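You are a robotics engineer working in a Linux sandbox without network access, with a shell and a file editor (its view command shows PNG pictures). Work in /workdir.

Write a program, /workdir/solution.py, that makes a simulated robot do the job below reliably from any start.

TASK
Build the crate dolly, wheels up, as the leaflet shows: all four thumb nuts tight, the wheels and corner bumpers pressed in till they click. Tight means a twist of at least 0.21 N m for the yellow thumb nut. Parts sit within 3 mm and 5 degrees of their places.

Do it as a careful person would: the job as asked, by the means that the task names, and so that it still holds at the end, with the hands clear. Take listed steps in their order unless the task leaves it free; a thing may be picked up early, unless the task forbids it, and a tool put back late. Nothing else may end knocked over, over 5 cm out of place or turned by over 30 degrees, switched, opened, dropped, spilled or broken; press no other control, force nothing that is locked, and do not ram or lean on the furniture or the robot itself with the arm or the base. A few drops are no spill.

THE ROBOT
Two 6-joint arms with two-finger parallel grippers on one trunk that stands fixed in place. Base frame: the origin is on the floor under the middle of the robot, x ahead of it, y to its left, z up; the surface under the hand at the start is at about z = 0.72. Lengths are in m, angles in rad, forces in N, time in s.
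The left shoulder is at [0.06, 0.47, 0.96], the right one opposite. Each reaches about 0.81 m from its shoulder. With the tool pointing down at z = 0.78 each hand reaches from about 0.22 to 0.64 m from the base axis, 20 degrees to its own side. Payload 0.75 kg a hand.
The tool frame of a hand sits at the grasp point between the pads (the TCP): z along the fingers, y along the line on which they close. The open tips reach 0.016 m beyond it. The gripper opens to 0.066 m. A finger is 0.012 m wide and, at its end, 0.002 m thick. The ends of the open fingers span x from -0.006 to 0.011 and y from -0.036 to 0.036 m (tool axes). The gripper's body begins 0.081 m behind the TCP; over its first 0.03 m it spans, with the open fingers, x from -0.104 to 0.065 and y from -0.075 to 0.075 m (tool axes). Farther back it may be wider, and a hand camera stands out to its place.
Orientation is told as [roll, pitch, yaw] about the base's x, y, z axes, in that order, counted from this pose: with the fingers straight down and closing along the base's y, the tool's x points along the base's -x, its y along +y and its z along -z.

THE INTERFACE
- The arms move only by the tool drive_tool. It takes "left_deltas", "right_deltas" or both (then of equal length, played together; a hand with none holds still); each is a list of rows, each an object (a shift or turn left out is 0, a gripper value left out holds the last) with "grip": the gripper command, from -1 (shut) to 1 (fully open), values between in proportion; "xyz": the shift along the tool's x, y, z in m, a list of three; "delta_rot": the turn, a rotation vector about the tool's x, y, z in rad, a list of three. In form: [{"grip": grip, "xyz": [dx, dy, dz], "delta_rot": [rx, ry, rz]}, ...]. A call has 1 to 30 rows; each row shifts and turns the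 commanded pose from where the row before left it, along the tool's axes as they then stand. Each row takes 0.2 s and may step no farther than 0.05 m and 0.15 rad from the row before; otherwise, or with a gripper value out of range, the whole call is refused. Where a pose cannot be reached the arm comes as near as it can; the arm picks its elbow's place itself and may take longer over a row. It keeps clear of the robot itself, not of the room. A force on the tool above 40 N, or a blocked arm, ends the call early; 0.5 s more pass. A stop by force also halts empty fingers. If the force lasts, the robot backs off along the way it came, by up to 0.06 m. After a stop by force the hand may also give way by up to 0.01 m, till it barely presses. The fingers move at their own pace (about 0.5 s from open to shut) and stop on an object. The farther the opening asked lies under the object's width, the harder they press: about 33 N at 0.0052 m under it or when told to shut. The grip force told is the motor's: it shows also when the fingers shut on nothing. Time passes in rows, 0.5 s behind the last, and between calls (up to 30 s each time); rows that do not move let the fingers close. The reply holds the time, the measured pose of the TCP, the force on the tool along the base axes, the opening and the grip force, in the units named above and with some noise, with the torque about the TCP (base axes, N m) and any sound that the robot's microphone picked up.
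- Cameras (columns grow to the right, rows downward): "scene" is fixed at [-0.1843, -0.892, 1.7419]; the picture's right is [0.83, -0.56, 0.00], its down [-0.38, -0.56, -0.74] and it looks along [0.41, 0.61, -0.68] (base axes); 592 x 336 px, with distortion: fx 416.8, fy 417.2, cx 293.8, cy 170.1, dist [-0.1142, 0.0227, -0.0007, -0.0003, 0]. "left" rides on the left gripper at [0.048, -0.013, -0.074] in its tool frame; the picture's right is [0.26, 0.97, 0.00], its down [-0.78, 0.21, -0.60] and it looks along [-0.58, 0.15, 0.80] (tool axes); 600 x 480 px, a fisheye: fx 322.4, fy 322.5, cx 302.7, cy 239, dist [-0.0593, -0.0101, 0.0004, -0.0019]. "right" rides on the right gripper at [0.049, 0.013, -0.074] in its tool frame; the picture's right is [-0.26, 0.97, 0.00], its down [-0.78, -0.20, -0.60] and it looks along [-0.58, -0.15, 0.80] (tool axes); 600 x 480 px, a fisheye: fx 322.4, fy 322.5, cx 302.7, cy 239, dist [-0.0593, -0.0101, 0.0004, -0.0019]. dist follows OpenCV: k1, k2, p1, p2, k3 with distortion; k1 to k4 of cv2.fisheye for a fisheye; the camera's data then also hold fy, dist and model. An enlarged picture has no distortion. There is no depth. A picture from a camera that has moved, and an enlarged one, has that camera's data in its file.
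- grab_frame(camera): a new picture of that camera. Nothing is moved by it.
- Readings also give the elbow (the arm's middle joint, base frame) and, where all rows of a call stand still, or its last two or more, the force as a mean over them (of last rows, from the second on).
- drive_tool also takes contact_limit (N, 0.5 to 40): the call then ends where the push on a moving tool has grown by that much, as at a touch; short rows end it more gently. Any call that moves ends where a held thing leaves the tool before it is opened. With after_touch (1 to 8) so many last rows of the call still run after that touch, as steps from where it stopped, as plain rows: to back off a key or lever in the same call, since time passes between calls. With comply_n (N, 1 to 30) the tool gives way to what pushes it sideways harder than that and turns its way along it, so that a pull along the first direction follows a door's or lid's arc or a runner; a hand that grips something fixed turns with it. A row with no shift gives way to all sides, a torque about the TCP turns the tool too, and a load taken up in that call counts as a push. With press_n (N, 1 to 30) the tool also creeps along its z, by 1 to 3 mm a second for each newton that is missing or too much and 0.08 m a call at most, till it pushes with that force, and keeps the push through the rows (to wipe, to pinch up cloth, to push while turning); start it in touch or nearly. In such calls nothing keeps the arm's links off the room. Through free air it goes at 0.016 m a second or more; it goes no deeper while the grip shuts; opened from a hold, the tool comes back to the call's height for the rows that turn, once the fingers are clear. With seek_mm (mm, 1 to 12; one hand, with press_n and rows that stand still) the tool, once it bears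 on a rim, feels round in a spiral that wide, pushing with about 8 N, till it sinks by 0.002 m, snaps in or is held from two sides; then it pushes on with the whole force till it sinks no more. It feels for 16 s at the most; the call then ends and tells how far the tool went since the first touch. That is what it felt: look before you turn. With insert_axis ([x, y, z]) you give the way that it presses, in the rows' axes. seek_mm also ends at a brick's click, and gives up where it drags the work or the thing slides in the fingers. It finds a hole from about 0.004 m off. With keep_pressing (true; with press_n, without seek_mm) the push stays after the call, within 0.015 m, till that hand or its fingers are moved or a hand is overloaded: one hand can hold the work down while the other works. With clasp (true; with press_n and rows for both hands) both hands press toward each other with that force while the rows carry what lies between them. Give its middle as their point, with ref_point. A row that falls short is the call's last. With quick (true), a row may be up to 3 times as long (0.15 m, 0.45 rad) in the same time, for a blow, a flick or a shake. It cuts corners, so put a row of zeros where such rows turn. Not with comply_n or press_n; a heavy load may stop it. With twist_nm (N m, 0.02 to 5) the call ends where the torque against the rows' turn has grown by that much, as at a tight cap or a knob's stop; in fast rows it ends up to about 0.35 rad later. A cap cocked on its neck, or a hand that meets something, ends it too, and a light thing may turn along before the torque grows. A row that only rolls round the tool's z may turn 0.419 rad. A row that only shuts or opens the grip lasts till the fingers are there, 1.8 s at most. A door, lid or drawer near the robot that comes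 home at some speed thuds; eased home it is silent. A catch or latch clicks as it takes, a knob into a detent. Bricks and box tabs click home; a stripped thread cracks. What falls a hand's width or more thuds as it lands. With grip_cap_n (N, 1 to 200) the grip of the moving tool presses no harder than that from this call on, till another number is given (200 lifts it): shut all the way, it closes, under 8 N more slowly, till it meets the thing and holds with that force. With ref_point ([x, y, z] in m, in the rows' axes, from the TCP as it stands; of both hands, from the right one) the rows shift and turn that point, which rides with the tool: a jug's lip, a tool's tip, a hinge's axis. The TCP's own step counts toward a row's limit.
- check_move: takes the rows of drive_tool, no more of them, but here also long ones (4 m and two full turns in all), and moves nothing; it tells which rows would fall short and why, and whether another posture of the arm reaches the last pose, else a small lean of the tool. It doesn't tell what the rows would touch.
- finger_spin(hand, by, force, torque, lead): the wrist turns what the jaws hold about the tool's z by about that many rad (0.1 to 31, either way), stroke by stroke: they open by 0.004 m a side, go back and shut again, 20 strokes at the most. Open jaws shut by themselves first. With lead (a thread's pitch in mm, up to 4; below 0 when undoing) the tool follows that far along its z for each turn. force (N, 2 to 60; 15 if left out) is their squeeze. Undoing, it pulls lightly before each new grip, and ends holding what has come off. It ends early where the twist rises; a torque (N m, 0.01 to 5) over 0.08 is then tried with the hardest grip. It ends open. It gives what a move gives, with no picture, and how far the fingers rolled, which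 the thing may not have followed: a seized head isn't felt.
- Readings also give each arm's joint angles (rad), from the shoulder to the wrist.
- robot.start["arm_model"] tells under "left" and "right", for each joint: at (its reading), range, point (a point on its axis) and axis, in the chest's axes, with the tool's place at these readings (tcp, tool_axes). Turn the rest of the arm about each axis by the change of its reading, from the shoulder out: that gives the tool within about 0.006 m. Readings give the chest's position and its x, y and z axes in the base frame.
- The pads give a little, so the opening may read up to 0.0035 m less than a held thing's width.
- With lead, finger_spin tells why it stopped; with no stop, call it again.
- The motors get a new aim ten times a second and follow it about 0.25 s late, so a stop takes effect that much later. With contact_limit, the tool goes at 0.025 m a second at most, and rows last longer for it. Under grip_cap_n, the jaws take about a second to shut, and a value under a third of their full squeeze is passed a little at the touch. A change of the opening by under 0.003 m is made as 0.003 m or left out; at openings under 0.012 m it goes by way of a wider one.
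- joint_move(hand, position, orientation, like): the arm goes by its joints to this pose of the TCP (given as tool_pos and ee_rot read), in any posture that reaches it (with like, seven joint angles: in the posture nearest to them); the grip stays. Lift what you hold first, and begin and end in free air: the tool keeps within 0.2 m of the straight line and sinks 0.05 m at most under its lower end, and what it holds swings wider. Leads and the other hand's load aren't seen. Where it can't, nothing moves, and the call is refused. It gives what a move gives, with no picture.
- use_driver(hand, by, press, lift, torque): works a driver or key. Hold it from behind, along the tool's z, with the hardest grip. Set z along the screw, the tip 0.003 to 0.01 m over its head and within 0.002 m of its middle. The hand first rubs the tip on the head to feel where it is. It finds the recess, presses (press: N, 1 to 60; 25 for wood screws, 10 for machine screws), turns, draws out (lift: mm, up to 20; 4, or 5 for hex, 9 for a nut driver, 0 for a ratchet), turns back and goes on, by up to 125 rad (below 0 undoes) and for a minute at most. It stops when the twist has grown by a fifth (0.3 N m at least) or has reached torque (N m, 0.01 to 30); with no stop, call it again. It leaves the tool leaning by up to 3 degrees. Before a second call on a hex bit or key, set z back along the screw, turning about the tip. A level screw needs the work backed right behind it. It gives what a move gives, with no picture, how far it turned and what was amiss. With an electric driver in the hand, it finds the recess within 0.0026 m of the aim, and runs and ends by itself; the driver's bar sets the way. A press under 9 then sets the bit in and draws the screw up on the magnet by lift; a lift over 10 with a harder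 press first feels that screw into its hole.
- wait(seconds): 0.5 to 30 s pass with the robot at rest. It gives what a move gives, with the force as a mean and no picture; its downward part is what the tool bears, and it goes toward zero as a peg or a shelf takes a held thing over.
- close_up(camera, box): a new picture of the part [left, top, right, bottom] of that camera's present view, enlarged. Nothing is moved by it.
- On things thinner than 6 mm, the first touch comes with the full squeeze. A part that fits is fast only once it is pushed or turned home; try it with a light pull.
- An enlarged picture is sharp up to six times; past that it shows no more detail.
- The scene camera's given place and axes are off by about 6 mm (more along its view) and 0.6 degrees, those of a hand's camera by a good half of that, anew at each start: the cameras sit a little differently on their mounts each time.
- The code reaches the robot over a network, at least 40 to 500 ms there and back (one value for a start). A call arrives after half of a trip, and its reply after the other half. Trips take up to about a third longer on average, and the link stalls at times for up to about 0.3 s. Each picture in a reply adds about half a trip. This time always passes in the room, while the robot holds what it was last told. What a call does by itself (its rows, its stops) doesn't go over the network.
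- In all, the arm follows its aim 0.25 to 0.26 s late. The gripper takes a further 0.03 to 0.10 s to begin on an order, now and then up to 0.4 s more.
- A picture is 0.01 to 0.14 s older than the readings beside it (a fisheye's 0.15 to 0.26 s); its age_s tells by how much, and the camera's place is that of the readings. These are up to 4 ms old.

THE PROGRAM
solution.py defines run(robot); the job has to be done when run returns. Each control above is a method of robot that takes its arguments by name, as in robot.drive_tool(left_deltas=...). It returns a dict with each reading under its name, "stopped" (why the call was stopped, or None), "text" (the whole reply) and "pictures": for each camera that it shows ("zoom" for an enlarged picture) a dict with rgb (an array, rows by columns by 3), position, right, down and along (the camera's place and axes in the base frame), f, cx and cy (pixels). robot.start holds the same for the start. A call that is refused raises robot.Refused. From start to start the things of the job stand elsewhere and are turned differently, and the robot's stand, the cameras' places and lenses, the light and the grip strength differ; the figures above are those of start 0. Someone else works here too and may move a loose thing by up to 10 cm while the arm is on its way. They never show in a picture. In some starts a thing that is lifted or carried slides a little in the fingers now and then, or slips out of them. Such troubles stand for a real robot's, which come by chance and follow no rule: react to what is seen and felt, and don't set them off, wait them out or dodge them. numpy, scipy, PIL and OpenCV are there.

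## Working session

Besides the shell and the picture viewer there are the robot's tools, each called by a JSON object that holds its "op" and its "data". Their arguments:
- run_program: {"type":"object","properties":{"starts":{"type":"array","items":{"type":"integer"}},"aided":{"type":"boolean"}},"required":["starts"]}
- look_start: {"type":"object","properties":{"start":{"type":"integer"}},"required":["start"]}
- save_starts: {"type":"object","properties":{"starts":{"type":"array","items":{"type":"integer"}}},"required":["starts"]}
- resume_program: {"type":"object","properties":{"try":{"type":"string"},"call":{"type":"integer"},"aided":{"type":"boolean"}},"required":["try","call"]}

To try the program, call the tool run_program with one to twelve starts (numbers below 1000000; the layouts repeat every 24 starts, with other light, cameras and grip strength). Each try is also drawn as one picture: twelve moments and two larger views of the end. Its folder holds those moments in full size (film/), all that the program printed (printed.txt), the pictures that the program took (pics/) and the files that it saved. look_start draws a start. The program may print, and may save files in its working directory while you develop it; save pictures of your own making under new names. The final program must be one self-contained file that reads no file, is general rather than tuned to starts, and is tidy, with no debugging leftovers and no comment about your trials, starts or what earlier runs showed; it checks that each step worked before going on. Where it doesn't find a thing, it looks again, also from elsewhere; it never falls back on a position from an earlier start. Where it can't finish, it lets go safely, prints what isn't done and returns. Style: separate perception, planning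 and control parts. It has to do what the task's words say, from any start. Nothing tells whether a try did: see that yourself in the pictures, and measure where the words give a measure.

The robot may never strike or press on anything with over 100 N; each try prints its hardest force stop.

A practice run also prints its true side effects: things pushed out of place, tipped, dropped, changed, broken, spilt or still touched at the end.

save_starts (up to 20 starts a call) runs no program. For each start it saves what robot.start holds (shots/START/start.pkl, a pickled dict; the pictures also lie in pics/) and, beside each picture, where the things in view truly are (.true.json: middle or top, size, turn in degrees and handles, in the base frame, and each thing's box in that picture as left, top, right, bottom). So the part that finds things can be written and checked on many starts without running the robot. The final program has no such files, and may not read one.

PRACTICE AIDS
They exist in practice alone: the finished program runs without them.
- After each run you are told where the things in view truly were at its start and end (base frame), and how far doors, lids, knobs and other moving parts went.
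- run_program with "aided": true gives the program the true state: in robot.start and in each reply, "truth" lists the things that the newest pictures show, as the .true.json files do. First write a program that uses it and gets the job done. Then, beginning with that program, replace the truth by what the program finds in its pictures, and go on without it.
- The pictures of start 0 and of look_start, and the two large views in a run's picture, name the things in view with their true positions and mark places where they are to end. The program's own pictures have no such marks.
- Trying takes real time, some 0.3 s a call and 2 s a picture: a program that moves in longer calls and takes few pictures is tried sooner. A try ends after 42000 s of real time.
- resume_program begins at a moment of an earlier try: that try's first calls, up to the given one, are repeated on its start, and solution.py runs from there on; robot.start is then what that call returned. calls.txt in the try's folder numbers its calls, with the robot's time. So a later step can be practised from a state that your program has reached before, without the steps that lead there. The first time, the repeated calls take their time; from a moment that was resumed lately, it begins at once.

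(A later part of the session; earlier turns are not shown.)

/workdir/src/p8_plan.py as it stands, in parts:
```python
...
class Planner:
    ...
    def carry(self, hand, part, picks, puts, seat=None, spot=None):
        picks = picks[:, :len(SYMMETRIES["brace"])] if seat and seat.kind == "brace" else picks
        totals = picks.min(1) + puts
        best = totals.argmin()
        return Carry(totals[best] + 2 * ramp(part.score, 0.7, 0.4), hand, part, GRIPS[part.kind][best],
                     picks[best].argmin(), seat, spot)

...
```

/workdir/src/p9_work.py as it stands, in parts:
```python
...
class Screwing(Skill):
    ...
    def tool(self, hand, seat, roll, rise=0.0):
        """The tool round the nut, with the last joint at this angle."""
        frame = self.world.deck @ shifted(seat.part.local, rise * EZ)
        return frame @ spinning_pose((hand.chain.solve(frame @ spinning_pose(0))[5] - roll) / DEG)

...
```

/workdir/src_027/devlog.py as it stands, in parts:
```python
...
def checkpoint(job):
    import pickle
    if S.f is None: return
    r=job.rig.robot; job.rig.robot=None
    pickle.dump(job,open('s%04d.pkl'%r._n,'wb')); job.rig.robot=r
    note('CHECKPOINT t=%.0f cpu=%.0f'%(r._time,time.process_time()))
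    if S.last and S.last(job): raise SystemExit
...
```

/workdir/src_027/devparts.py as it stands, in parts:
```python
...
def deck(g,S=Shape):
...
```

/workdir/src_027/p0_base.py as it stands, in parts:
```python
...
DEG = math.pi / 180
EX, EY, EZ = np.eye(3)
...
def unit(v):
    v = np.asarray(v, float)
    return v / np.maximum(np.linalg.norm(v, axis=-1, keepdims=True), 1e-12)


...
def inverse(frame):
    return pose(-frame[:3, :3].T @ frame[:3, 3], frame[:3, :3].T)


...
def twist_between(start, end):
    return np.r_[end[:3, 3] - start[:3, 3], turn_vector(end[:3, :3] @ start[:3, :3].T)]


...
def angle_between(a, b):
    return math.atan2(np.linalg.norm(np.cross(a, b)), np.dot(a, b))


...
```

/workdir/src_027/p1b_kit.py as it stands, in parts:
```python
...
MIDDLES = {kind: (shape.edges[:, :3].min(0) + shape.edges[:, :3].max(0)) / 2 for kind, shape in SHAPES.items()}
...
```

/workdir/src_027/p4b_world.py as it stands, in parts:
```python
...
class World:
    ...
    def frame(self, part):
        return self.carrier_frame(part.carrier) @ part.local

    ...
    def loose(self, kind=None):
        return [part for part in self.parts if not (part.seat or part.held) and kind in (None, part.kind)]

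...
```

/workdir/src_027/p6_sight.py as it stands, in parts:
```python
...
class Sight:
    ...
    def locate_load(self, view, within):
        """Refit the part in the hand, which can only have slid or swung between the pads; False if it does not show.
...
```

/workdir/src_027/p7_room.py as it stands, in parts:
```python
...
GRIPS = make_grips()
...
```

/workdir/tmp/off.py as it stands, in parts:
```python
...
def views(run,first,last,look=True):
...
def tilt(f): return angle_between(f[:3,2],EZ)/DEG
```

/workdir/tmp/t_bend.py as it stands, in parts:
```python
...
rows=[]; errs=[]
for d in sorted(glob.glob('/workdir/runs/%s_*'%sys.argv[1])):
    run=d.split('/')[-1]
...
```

View /workdir/tmp/a.png

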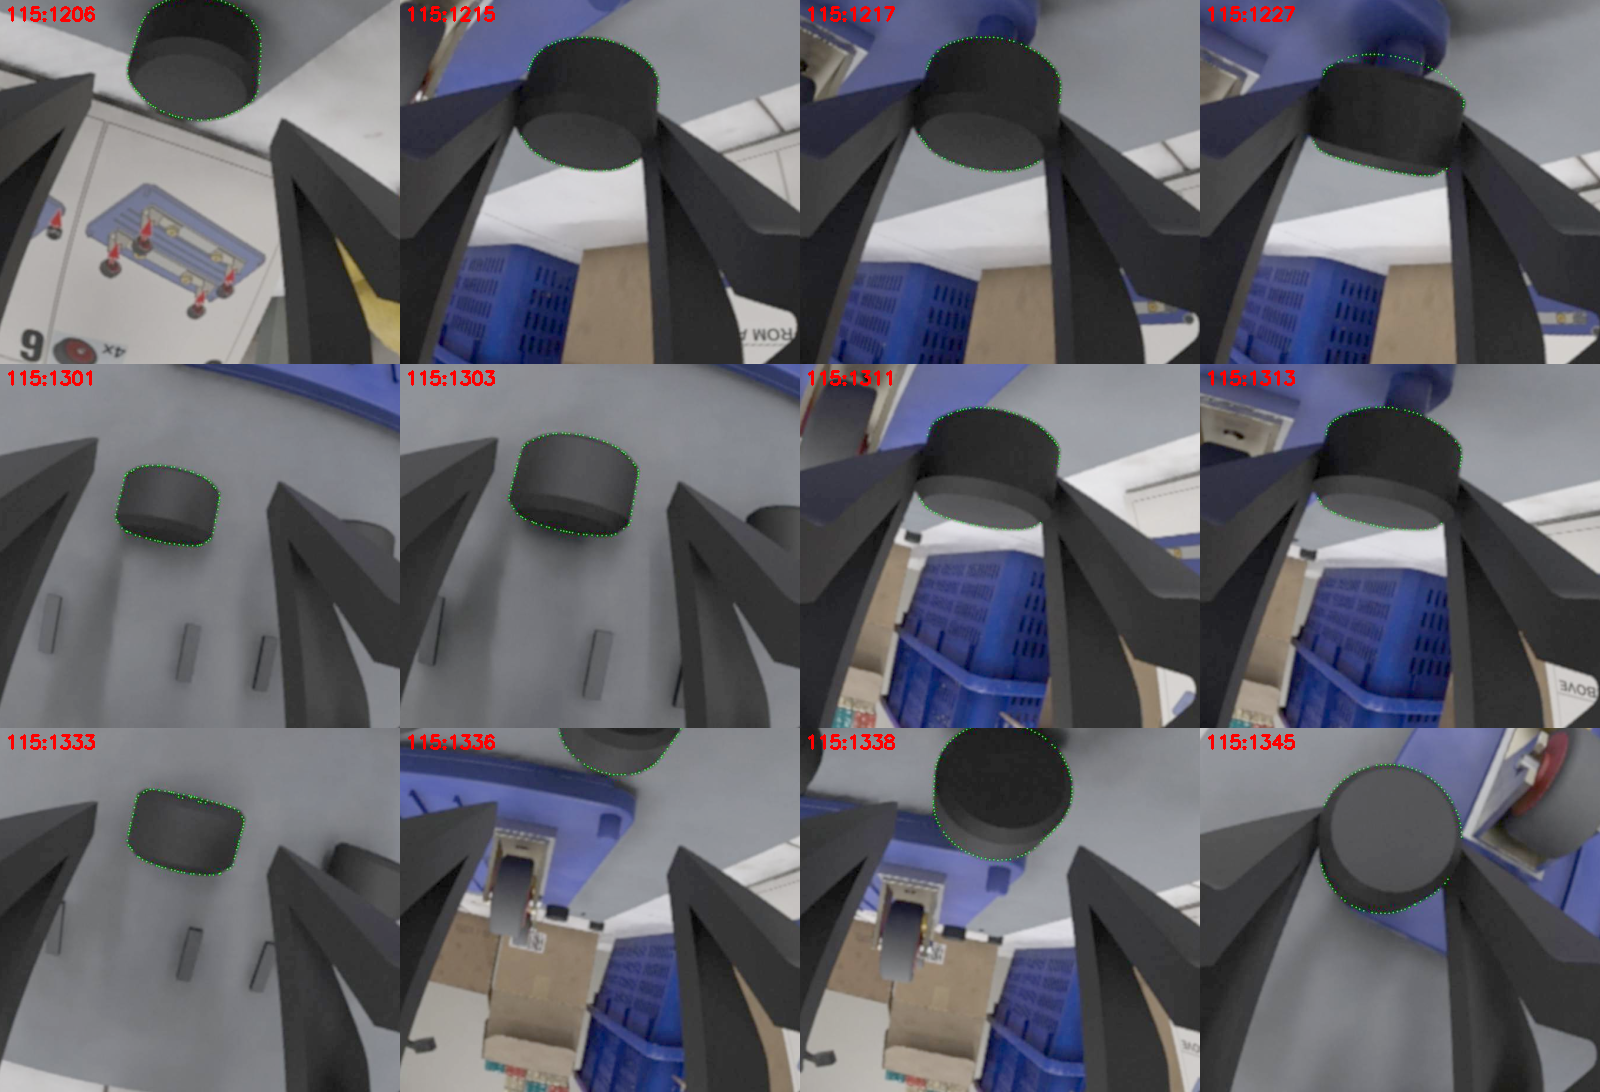

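```bash
cd /workdir/tmp; sed -n 100,182p ../src/p7_room.py; cat > t_bias.py <<'E'
"""bumper: believed landing when on the peg, along the level view direction and across; in-hand shift since the pick"""
from off import *
from p9_work import *
def job_steps(run):
    cur=None
    for l in open('/workdir/runs/%s/x.txt'%run):
        w=l.replace('[',' ').replace(']',' ').split()
        if len(w)<2: continue
        if w[1]=='CHECKPOINT' and cur: yield cur; cur=None
        if w[1:3]==['STEP','carry'] and w[4]=='bumper' and w[-1] in('left','right'): cur=dict(n=int(w[0]),side=w[3],seat=' '.join(w[-2:]),grip=int(w[w.index('grip')+1]),fits=[],seek=0)
        if cur is None: continue
        if w[1]=='gripped': cur['g']=int(w[0])
        if w[1]=='refit' and 'g' in cur and 'down' not in cur: cur['fits'].append((int(w[0]),np.array(w[5:8],float)))
        if w[1]=='SEEK' and 'down' not in cur: cur['seek']+=1
        if w[1]=='down' and 'down' not in cur: cur['down']=int(w[0]); cur['h']=float(w[3])
for d in sorted(glob.glob('/workdir/runs/%s_*'%sys.argv[1])):
    run=d.split('/')[-1]
    for s in job_steps(run):
        if 'down' not in s: continue
        grip=GRIPS['bumper'][s['grip']]; out=[]
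        for n,job,v in views(run,s['g'],s['down']):
            h=job.rig.hands[s['side']]
            if not h.load:
                p=min(job.world.loose('bumper'),key=lambda p:abs(p.local[1,3]-(.4 if s['side']=='left' else -.4))); p.carrier=s['side']; p.local=inverse(grip.tool); h.load=p; nominal=p.local.copy()
            seat=[x for x in job.world.seats if x.kind=='bumper' and x.name==s['seat']][0]
            ray=unit((job.world.frame(p)[:3,3]-v.eye)*(1,1,0)); A=np.array([ray,np.cross(EZ,ray),EZ])
            if n<s['down']:
                job.sight.locate_load(v,3 if not out else .8); out.append(0); shift=A@(job.world.frame(p)-h.tool@nominal)[:3,3]*1000
                lean=tilt(job.world.frame(p))
            else:
                land=A@(job.world.frame(p)-job.world.deck@seat.local)[:3,3]*1000
                print(run[9:],s['n'],'g%-2d'%s['grip'],'view %2.0f'%(angle_between(job.world.frame(p)[:3,3]-v.eye,-EZ)/DEG),'w %.1f'%(h.width*1000),'shift',shift,'land',land,'S'*s['seek'],flush=True)
E
python3 t_bias.py 033 | sort -k5,5n
```

```text
        """A cost for small things that come near others; endless where they would touch."""
        tight, roomy = (self.gaps(frames, points, grown) for grown in (self.TIGHT, self.ROOMY))
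        return np.where(tight < least, np.inf, 1.5 * ramp(roomy, least, least - 5 * MM))


def tool_pose(yaw, pitch, tips=(0, 0, 0), depth=0.0):
    """The fingertips pass this point by the depth; a pitch leans the hand to the side of its camera."""
    axes = about_z(yaw * DEG) @ about_y(-pitch * DEG) @ DOWN
    return pose(tips - axes @ (TIP_MIDDLE, 0, TIP - depth), axes)


class Grip:
    """A way to hold a part: the tool's pose in the part's frame, and the width between the pads."""

    def __init__(self, tool, width, cost=0.0):
        self.tool, self.width, self.cost = tool, width, cost
        self.opening = min(width + 15 * MM, FULL_WIDTH)
        self.fingers = np.vstack([finger_points(self.opening), finger_points(width, (15.7, 11))])


def grip_from_above(yaw, pitch, middle, lowest, width, cost=0.0):
    """The pads lie round this middle, and no corner of a fingertip is lower than told."""
    depth = (middle[2] - lowest - 4.9 * abs(math.sin(pitch * DEG))) / math.cos(pitch * DEG)
    return Grip(tool_pose(yaw, pitch, millimetres(middle), depth * MM), width * MM, cost)


def turning_grips(height, width, depth):
    """Grips for a round part that lies on its side or upside down."""
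    return [Grip(tool_pose(0, side * pitch, (0, 0, height * MM), reach * MM), width * MM, 1.0)
            for side in (1, -1) for pitch, reach in ((45, 3), (90, 5), (135, depth))]


def make_grips():
    pitches = (0, 8, 16, 24, 31, 38, 45, -12, -24)
    upright = pose(axes=Z_TO_X.T)
    return {
        "brace": [grip_from_above(-90, pitch, (0, y, 4), 1.5, 39.8, cost)
                  for y, cost in ((0, 0.5), (23, 0)) for pitch in pitches[:5]],
        "fork": [grip_from_above(yaw, pitch, (0, -3, 27), 20, 32.6, cost)
                 for yaw, cost in ((-90, 0), (90, 1)) for pitch in pitches],
        "nut": [grip_from_above(0, pitch, (0, 0, 11), lowest, 29.4, cost)
                for lowest, cost in ((3, 0), (7, 1.5)) for pitch in pitches] + turning_grips(11, 29.4, 0),
        "bumper": [grip_from_above(0, pitch, (0, 0, 12), lowest, 36, cost)
                   for lowest, cost in ((5, 0), (9, 1.5)) for pitch in pitches] + turning_grips(10.5, 36, 4),
        "wheel": [Grip(upright @ tool_pose(90, 0, (0, 0, reach * MM)), 20.2 * MM, cost)
                  for reach, cost in ((11, 0), (15, 1))]
                 + [Grip(tool_pose(0, pitch, depth=6 * MM), 2 * WHEEL_RADIUS, 0.5) for pitch in range(-85, 91, 5)],
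    }


def spins(count):
    return np.array([pose(axes=about_z(2 * math.pi * k / count)) for k in range(count)])


def skews(middle):
    """Small turns of the hand about this point of a part, which the closing jaws then force on the part."""
    return [twisted(np.eye(4), np.array([0, 0, 0, 0, roll, yaw]) * DEG, middle)
            for roll in (-13, 0, 13) for yaw in (-18, 0, 18) if roll or yaw]


def edge_skews():
    """Turns of the hand about the lower edge of a brace that leans on something, to come at it level."""
    turns = [twisted(np.eye(4), (0, 0, 0, 0, -side * roll * DEG, 0), millimetres((side * 19.9, 0, 4)))
             for side in (1, -1) for roll in (14, 28)]
    return [shifted(frame, rise * EZ) @ spin for frame in turns for rise in (1.5 * MM, 4 * MM) for spin in spins(2)]


def plain_grips(kind):
    """The tool's poses in the usual grips, all round the part."""
    turns = SYMMETRIES[kind][::2 if len(SYMMETRIES[kind]) > 2 else 1]
    return (turns[:, None] @ np.array([grip.tool for grip in GRIPS[kind] if grip.cost < 1])).reshape(-1, 4, 4)


CLUTTER = 45 * MM
GRIPS = make_grips()
SYMMETRIES = {"brace": spins(2), "fork": spins(1), "nut": spins(24), "bumper": spins(24),
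              "wheel": np.concatenate([spins(24), spins(24) @ pose(axes=DOWN)])}
PICK_TURNS = dict(SYMMETRIES, fork=np.array([np.eye(4), *skews(millimetres((0, -3, 27)))]),
                  brace=np.array([*spins(2), *edge_skews()]))
PLAIN_GRIPS = {kind: plain_grips(kind) for kind in KINDS}
112 1226 g7  view 14 w 34.8 shift [ 1.  -0.6 -1.1] land [ 0.1 -0.2  0.8] S
115 1162 g7  view 15 w 38.1 shift [ 1.7  1.3 -0.5] land [ 1.3 -0.4  6.1] 
120 1143 g7  view 15 w 34.2 shift [0.2 0.3 1.7] land [ 0.   0.7 -0.1] S
122 1187 g7  view 15 w 34.8 shift [-0.7  0.2  1.2] land [-0.5  0.3  1.2] 
122 1229 g7  view 15 w 34.3 shift [1.9 1.1 0.9] land [0.6 0.4 0.8] 
124 1246 g7  view 15 w 34.7 shift [-1.1  0.5  1.4] land [-0.7  0.3  0.4] 
129 1151 g7  view 15 w 34.7 shift [-1.1 -0.3  2.4] land [0.8 0.3 0.4] 
121 1227 g7  view 16 w 34.7 shift [ 0.5 -0.4  0.7] land [ 0.4 -1.1  0.8] 
127 1092 g7  view 16 w 35.1 shift [-1.5 -0.7  0.7] land [0.6 0.5 0.9] 
127 1198 g7  view 16 w 34.2 shift [-1.3  0.7  3.1] land [ 0.4 -0.5 -0.7] S
115 1333 g21 view 17 w 35.3 shift [0.7 0.5 1.7] land [0.  0.4 2.6] 
125 1373 g7  view 17 w 35.4 shift [-0.4  0.3  0.4] land [ 0.2 -0.4  1.7] 
125 1453 g21 view 17 w 34.8 shift [-0.7  0.1  0.7] land [ 1.7 -0.3  1.2] 
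126 1189 g7  view 17 w 34.7 shift [ 0.3 -0.1 -0.4] land [ 0.7 -0.  -0.4] 
115 1541 g21 view 19 w 35.0 shift [-0.4  0.2  2. ] land [ 0.2 -0.3  0.5] 
125 1240 g7  view 19 w 34.3 shift [-0.4 -0.1  0.8] land [-0.3 -0.8  1.5] 
120 1034 g0  view 25 w 34.9 shift [-0.2 -0.2  1.4] land [ 0.5 -0.8  0.2] S
120 1101 g0  view 25 w 35.2 shift [-1.5  0.6  0.9] land [ 0.4 -0.2  0.1] 
121 1192 g0  view 26 w 34.5 shift [-1.4 -0.3  1.6] land [-0.2  0.   0. ] 
122 1088 g0  view 26 w 35.2 shift [ 0.8  0.  -0.1] land [0.4 0.5 0.3] 
122 1125 g0  view 26 w 35.2 shift [1.  0.  2.1] land [-0.1 -0.6  0.4] 
123 1037 g0  view 26 w 35.2 shift [-1.8  0.5 -1.4] land [ 0.2 -0.4  0.2] 
128 1119 g0  view 26 w 34.4 shift [-1.1  0.1  2.6] land [-0.3 -0.3  1.5] 
129 1111 g0  view 26 w 35.0 shift [-0.9  0.3  0.1] land [-0.   0.3  0.7] 
112 1124 g0  view 27 w 34.3 shift [-0.8  0.  -0.1] land [-0.4 -0.   1.2] 
120 1001 g0  view 27 w 34.2 shift [-0.8  0.2  1.3] land [0.  0.6 1.6] S
121 1014 g0  view 27 w 35.2 shift [ 0.6  0.  -0.1] land [0.  0.2 1.3] 
121 1053 g0  view 27 w 34.0 shift [-1.  -0.2  0.8] land [ 1.3 -1.5  5.5] S
124 1108 g0  view 27 w 35.3 shift [-0.8  0.3  0.9] land [0.3 0.2 1. ] 
127 1050 g0  view 27 w 34.5 shift [ 0.9 -0.2  2. ] land [ 0.3 -0.6  0.7] 
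128 1051 g0  view 27 w 34.4 shift [-0.6 -0.   2.1] land [-1.   0.   1.6] 
129 1039 g0  view 27 w 35.3 shift [-0.8 -0.1  0.8] land [0.1 0.  1.1] 
112 1056 g0  view 28 w 35.0 shift [1.2 0.3 2.6] land [-0.1 -0.5  1.7] S
123 1072 g0  view 28 w 34.8 shift [-0.5 -0.1  1.5] land [1.7 0.7 0.1] 
123 1137 g0  view 28 w 34.8 shift [-2.5  0.6  2.3] land [ 0.6 -0.5  0.6] 
128 1016 g0  view 28 w 35.2 shift [-1.3 -0.3  0.9] land [-0.6 -0.3 -0.6] S
124 1143 g0  view 29 w 34.7 shift [-0.9 -0.1  1.3] land [ 0.2 -0.2  1.3] 
129 1003 g0  view 29 w 34.4 shift [-0.6 -0.   1.7] land [0.1 0.5 1.7] S
127 1159 g1  view 31 w 35.1 shift [ 0. -0.  2.] land [-0.1  0.4  0.8] 
128 1160 g1  view 31 w 34.6 shift [-0.8 -0.2  0.7] land [ 0.7 -0.3  0.1] 
126 1020 g0  view 32 w 34.4 shift [-1.7 -0.2  2.2] land [-0.1 -0.5  1.6] 
126 1148 g1  view 32 w 35.0 shift [-2.6  0.8  1.2] land [-0.6 -0.1  0.6] 
123 1169 g1  view 33 w 35.2 shift [-1.3 -0.2  0.6] land [-0.3 -0.1  0.6] 
124 1206 g1  view 34 w 35.0 shift [-1.4 -0.3  1.1] land [-0.3 -0.4  1. ] 
112 1187 g1  view 35 w 35.3 shift [-0.8 -0.2  2.1] land [-0.2  0.3  0.5] 
121 1093 g1  view 36 w 34.3 shift [-0.9 -0.1  1.7] land [ 1.2 -3.7 11.1] S
125 1312 g12 view 42 w 35.4 shift [-0.1 -0.3  0.7] land [ 0.9 -0.5  5.6] 
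126 1052 g3  view 47 w 35.0 shift [0.4 0.  0.1] land [-0.3  0.8  2.1] 
115 1594 g18 view 69 w 34.7 shift [-2.   0.  -0.6] land [-1.6  0.2  0. ] S
```

```bash
cd /workdir/tmp; cat > t_bias2.py <<'E'
"""bumper: in-hand fit along the ray, against the pick"""
from t_bias_steps import *
for d in sorted(glob.glob('/workdir/runs/%s_*'%sys.argv[1])):
    run=d.split('/')[-1]
    for s in job_steps(run):
        if not s['fits']: continue
        grip=GRIPS['bumper'][s['grip']]
        for n,job,v in views(run,s['g'],s['fits'][0][0]):
            h=job.rig.hands[s['side']]
            p=min(job.world.loose('bumper'),key=lambda p:abs(p.local[1,3]-(.4 if s['side']=='left' else -.4))); p.carrier=s['side']; p.local=inverse(grip.tool); h.load=p; nominal=p.local.copy()
            ray=unit(carry(job.world.frame(p),MIDDLES['bumper'])-v.eye); A=np.array([ray,np.cross(h.tool[:3,1],ray)])
            job.sight.locate_load(v,3); shift=A@(carry(job.world.frame(p),MIDDLES['bumper'])-carry(h.tool@nominal,MIDDLES['bumper']))*1000
            print(run[9:],s['n'],s['side'][0],'g%-2d'%s['grip'],'view %2.0f'%(angle_between(job.world.frame(p)[:3,3]-v.eye,-EZ)/DEG),'w %.1f'%(h.width*1000),'shift',shift,'swing %.0f'%(twist_between(nominal,p.local)[4]*1000),end=' | \n',flush=True)
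E
sed -n '1,/^for d in/p' t_bias.py | head -n -1 > t_bias_steps.py; python3 t_bias2.py 033 | sort -k6,6n | paste - -
```

```text
120 1143 r g7  view 14 w 33.0 shift [-1.2 -0.5] swing -14 | 	129 1151 r g7  view 14 w 33.5 shift [-1.9  0.5] swing 5 | 
112 1226 l g7  view 15 w 33.6 shift [ 1.7 -0.7] swing -15 | 	122 1187 l g7  view 15 w 33.5 shift [-1.   0.5] swing -4 | 
127 1092 r g7  view 15 w 33.9 shift [-0.6  1.2] swing 19 | 	127 1198 l g7  view 15 w 33.1 shift [-3.3  0.6] swing 21 | 
112 1092 l g7  view 16 w 33.4 shift [-1.4  0.6] swing 8 | 	121 1227 l g7  view 16 w 33.8 shift [-0.  -0.7] swing -6 | 
122 1229 r g7  view 16 w 33.0 shift [ 0.  -2.2] swing -8 | 	124 1246 l g7  view 16 w 33.6 shift [-1.2  0.8] swing -13 | 
115 1162 r g7  view 17 w 37.0 shift [ 0.4 -1.6] swing -22 | 	115 1333 l g21 view 17 w 33.9 shift [-0.9  1.3] swing 6 | 
125 1373 l g7  view 17 w 33.8 shift [0.4 0.3] swing -5 | 	126 1189 r g7  view 17 w 34.1 shift [ 0.8 -0.2] swing -4 | 
115 1541 r g21 view 18 w 33.6 shift [-1.7  0.2] swing 1 | 	125 1240 l g7  view 18 w 32.8 shift [-0.7 -0.3] swing 23 | 
125 1453 r g21 view 18 w 33.3 shift [-0.2 -0.7] swing 29 | 	120 1101 l g0  view 25 w 33.9 shift [-1.   1.1] swing -6 | 
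128 1119 l g0  view 25 w 32.9 shift [-2.3 -0.1] swing -1 | 	112 1124 l g0  view 26 w 33.1 shift [-0.4  0.7] swing 6 | 
120 1034 r g0  view 26 w 33.9 shift [-1.4 -0.4] swing -7 | 	121 1192 r g0  view 26 w 33.8 shift [-1.5  0.5] swing -1 | 
122 1088 r g0  view 26 w 33.8 shift [ 0.3 -0.6] swing -1 | 	123 1137 l g0  view 26 w 33.6 shift [-2.7  0.7] swing 34 | 
128 1016 r g0  view 26 w 33.6 shift [-1.   0.6] swing 21 | 	128 1051 l g0  view 26 w 32.9 shift [-1.6 -0.6] swing 4 | 
129 1039 r g0  view 26 w 34.1 shift [-0.9  0.2] swing 21 | 	129 1111 l g0  view 26 w 34.1 shift [-0.2  0.7] swing 6 | 
120 1001 l g0  view 27 w 33.0 shift [-1.6 -0.1] swing 15 | 	121 1053 r g0  view 27 w 34.0 shift [-1.3  0.6] swing -9 | 
123 1037 l g0  view 27 w 34.4 shift [0.8 2.3] swing -13 | 	127 1050 l g0  view 27 w 33.1 shift [-1.4 -1.8] swing 7 | 
129 1003 l g0  view 27 w 33.2 shift [-1.4 -0.6] swing 28 | 	121 1014 l g0  view 28 w 34.0 shift [ 0.6 -0.5] swing 4 | 
123 1072 r g0  view 28 w 33.6 shift [-1.2 -0.6] swing 17 | 	124 1108 l g0  view 28 w 33.9 shift [-1.2  0.2] swing 9 | 
124 1143 r g0  view 28 w 33.6 shift [-1.5 -0.1] swing 20 | 	112 1056 r g0  view 29 w 33.8 shift [-1.2 -2.1] swing -25 | 
122 1125 l g0  view 29 w 33.8 shift [-1.  -1.7] swing -18 | 	126 1020 r g0  view 29 w 32.9 shift [-2.2 -0.5] swing 80 | 
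123 1169 r g1  view 32 w 34.0 shift [-1.   0.6] swing 10 | 	127 1159 r g1  view 32 w 33.9 shift [-1.3 -0.9] swing -34 | 
128 1160 r g1  view 32 w 33.4 shift [-0.5  0.6] swing -33 | 	112 1187 r g1  view 34 w 34.1 shift [-1.2 -0.7] swing 1 | 
121 1093 r g1  view 34 w 33.6 shift [-1.2 -0.6] swing 19 | 	124 1206 r g1  view 34 w 33.9 shift [-1.3  0.4] swing 6 | 
126 1148 l g1  view 34 w 34.1 shift [-2.1  1.7] swing -13 | 	125 1312 r g12 view 45 w 33.8 shift [-0.4 -0.2] swing -42 | 
126 1052 l g3  view 47 w 33.8 shift [ 0.1 -0.2] swing -15 | 	115 1402 r g3  view 48 w 33.6 shift [-1.6 -3.2] swing -3 | 
115 1199 l g4  view 51 w 33.9 shift [-0.2  2. ] swing -14 | 	115 1239 l g4  view 52 w 33.9 shift [1.2 0.4] swing -8 | 
125 1272 r g4  view 52 w 33.3 shift [-0.5 -1.7] swing 2 | 	115 1298 l g6  view 65 w 33.6 shift [-1.   1.3] swing -16 | 
115 1443 l g6  view 65 w 33.9 shift [0.  0.9] swing 10 | 	115 1500 r g6  view 65 w 33.6 shift [-1.4  1.2] swing 14 | 
115 1594 l g18 view 65 w 33.3 shift [-1.4  1.1] swing 14 | 	125 1412 r g6  view 65 w 33.3 shift [-1.9 -0.7] swing 18 | 
```

```bash
cd /workdir; ls; ls src
```

```text
build.py
pics
runs
shots
solution.py
src
src_018
src_020
src_021
src_022
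src_022b
src_023
src_024
src_025
src_027
src_old
start0
tmp
__pycache__
dev.py
devarm.py
devfit.py
devlog.py
devparts.py
devtail.py
devx.py
p0_base.py
p10_job.py
p1_shape.py
p1b_kit.py
p2_kin.py
p3_view.py
p4_belief.py
p4b_world.py
p5_hand.py
p6_sight.py
p7_room.py
p8_plan.py
p9_work.py
replay.py
xlog.py
```

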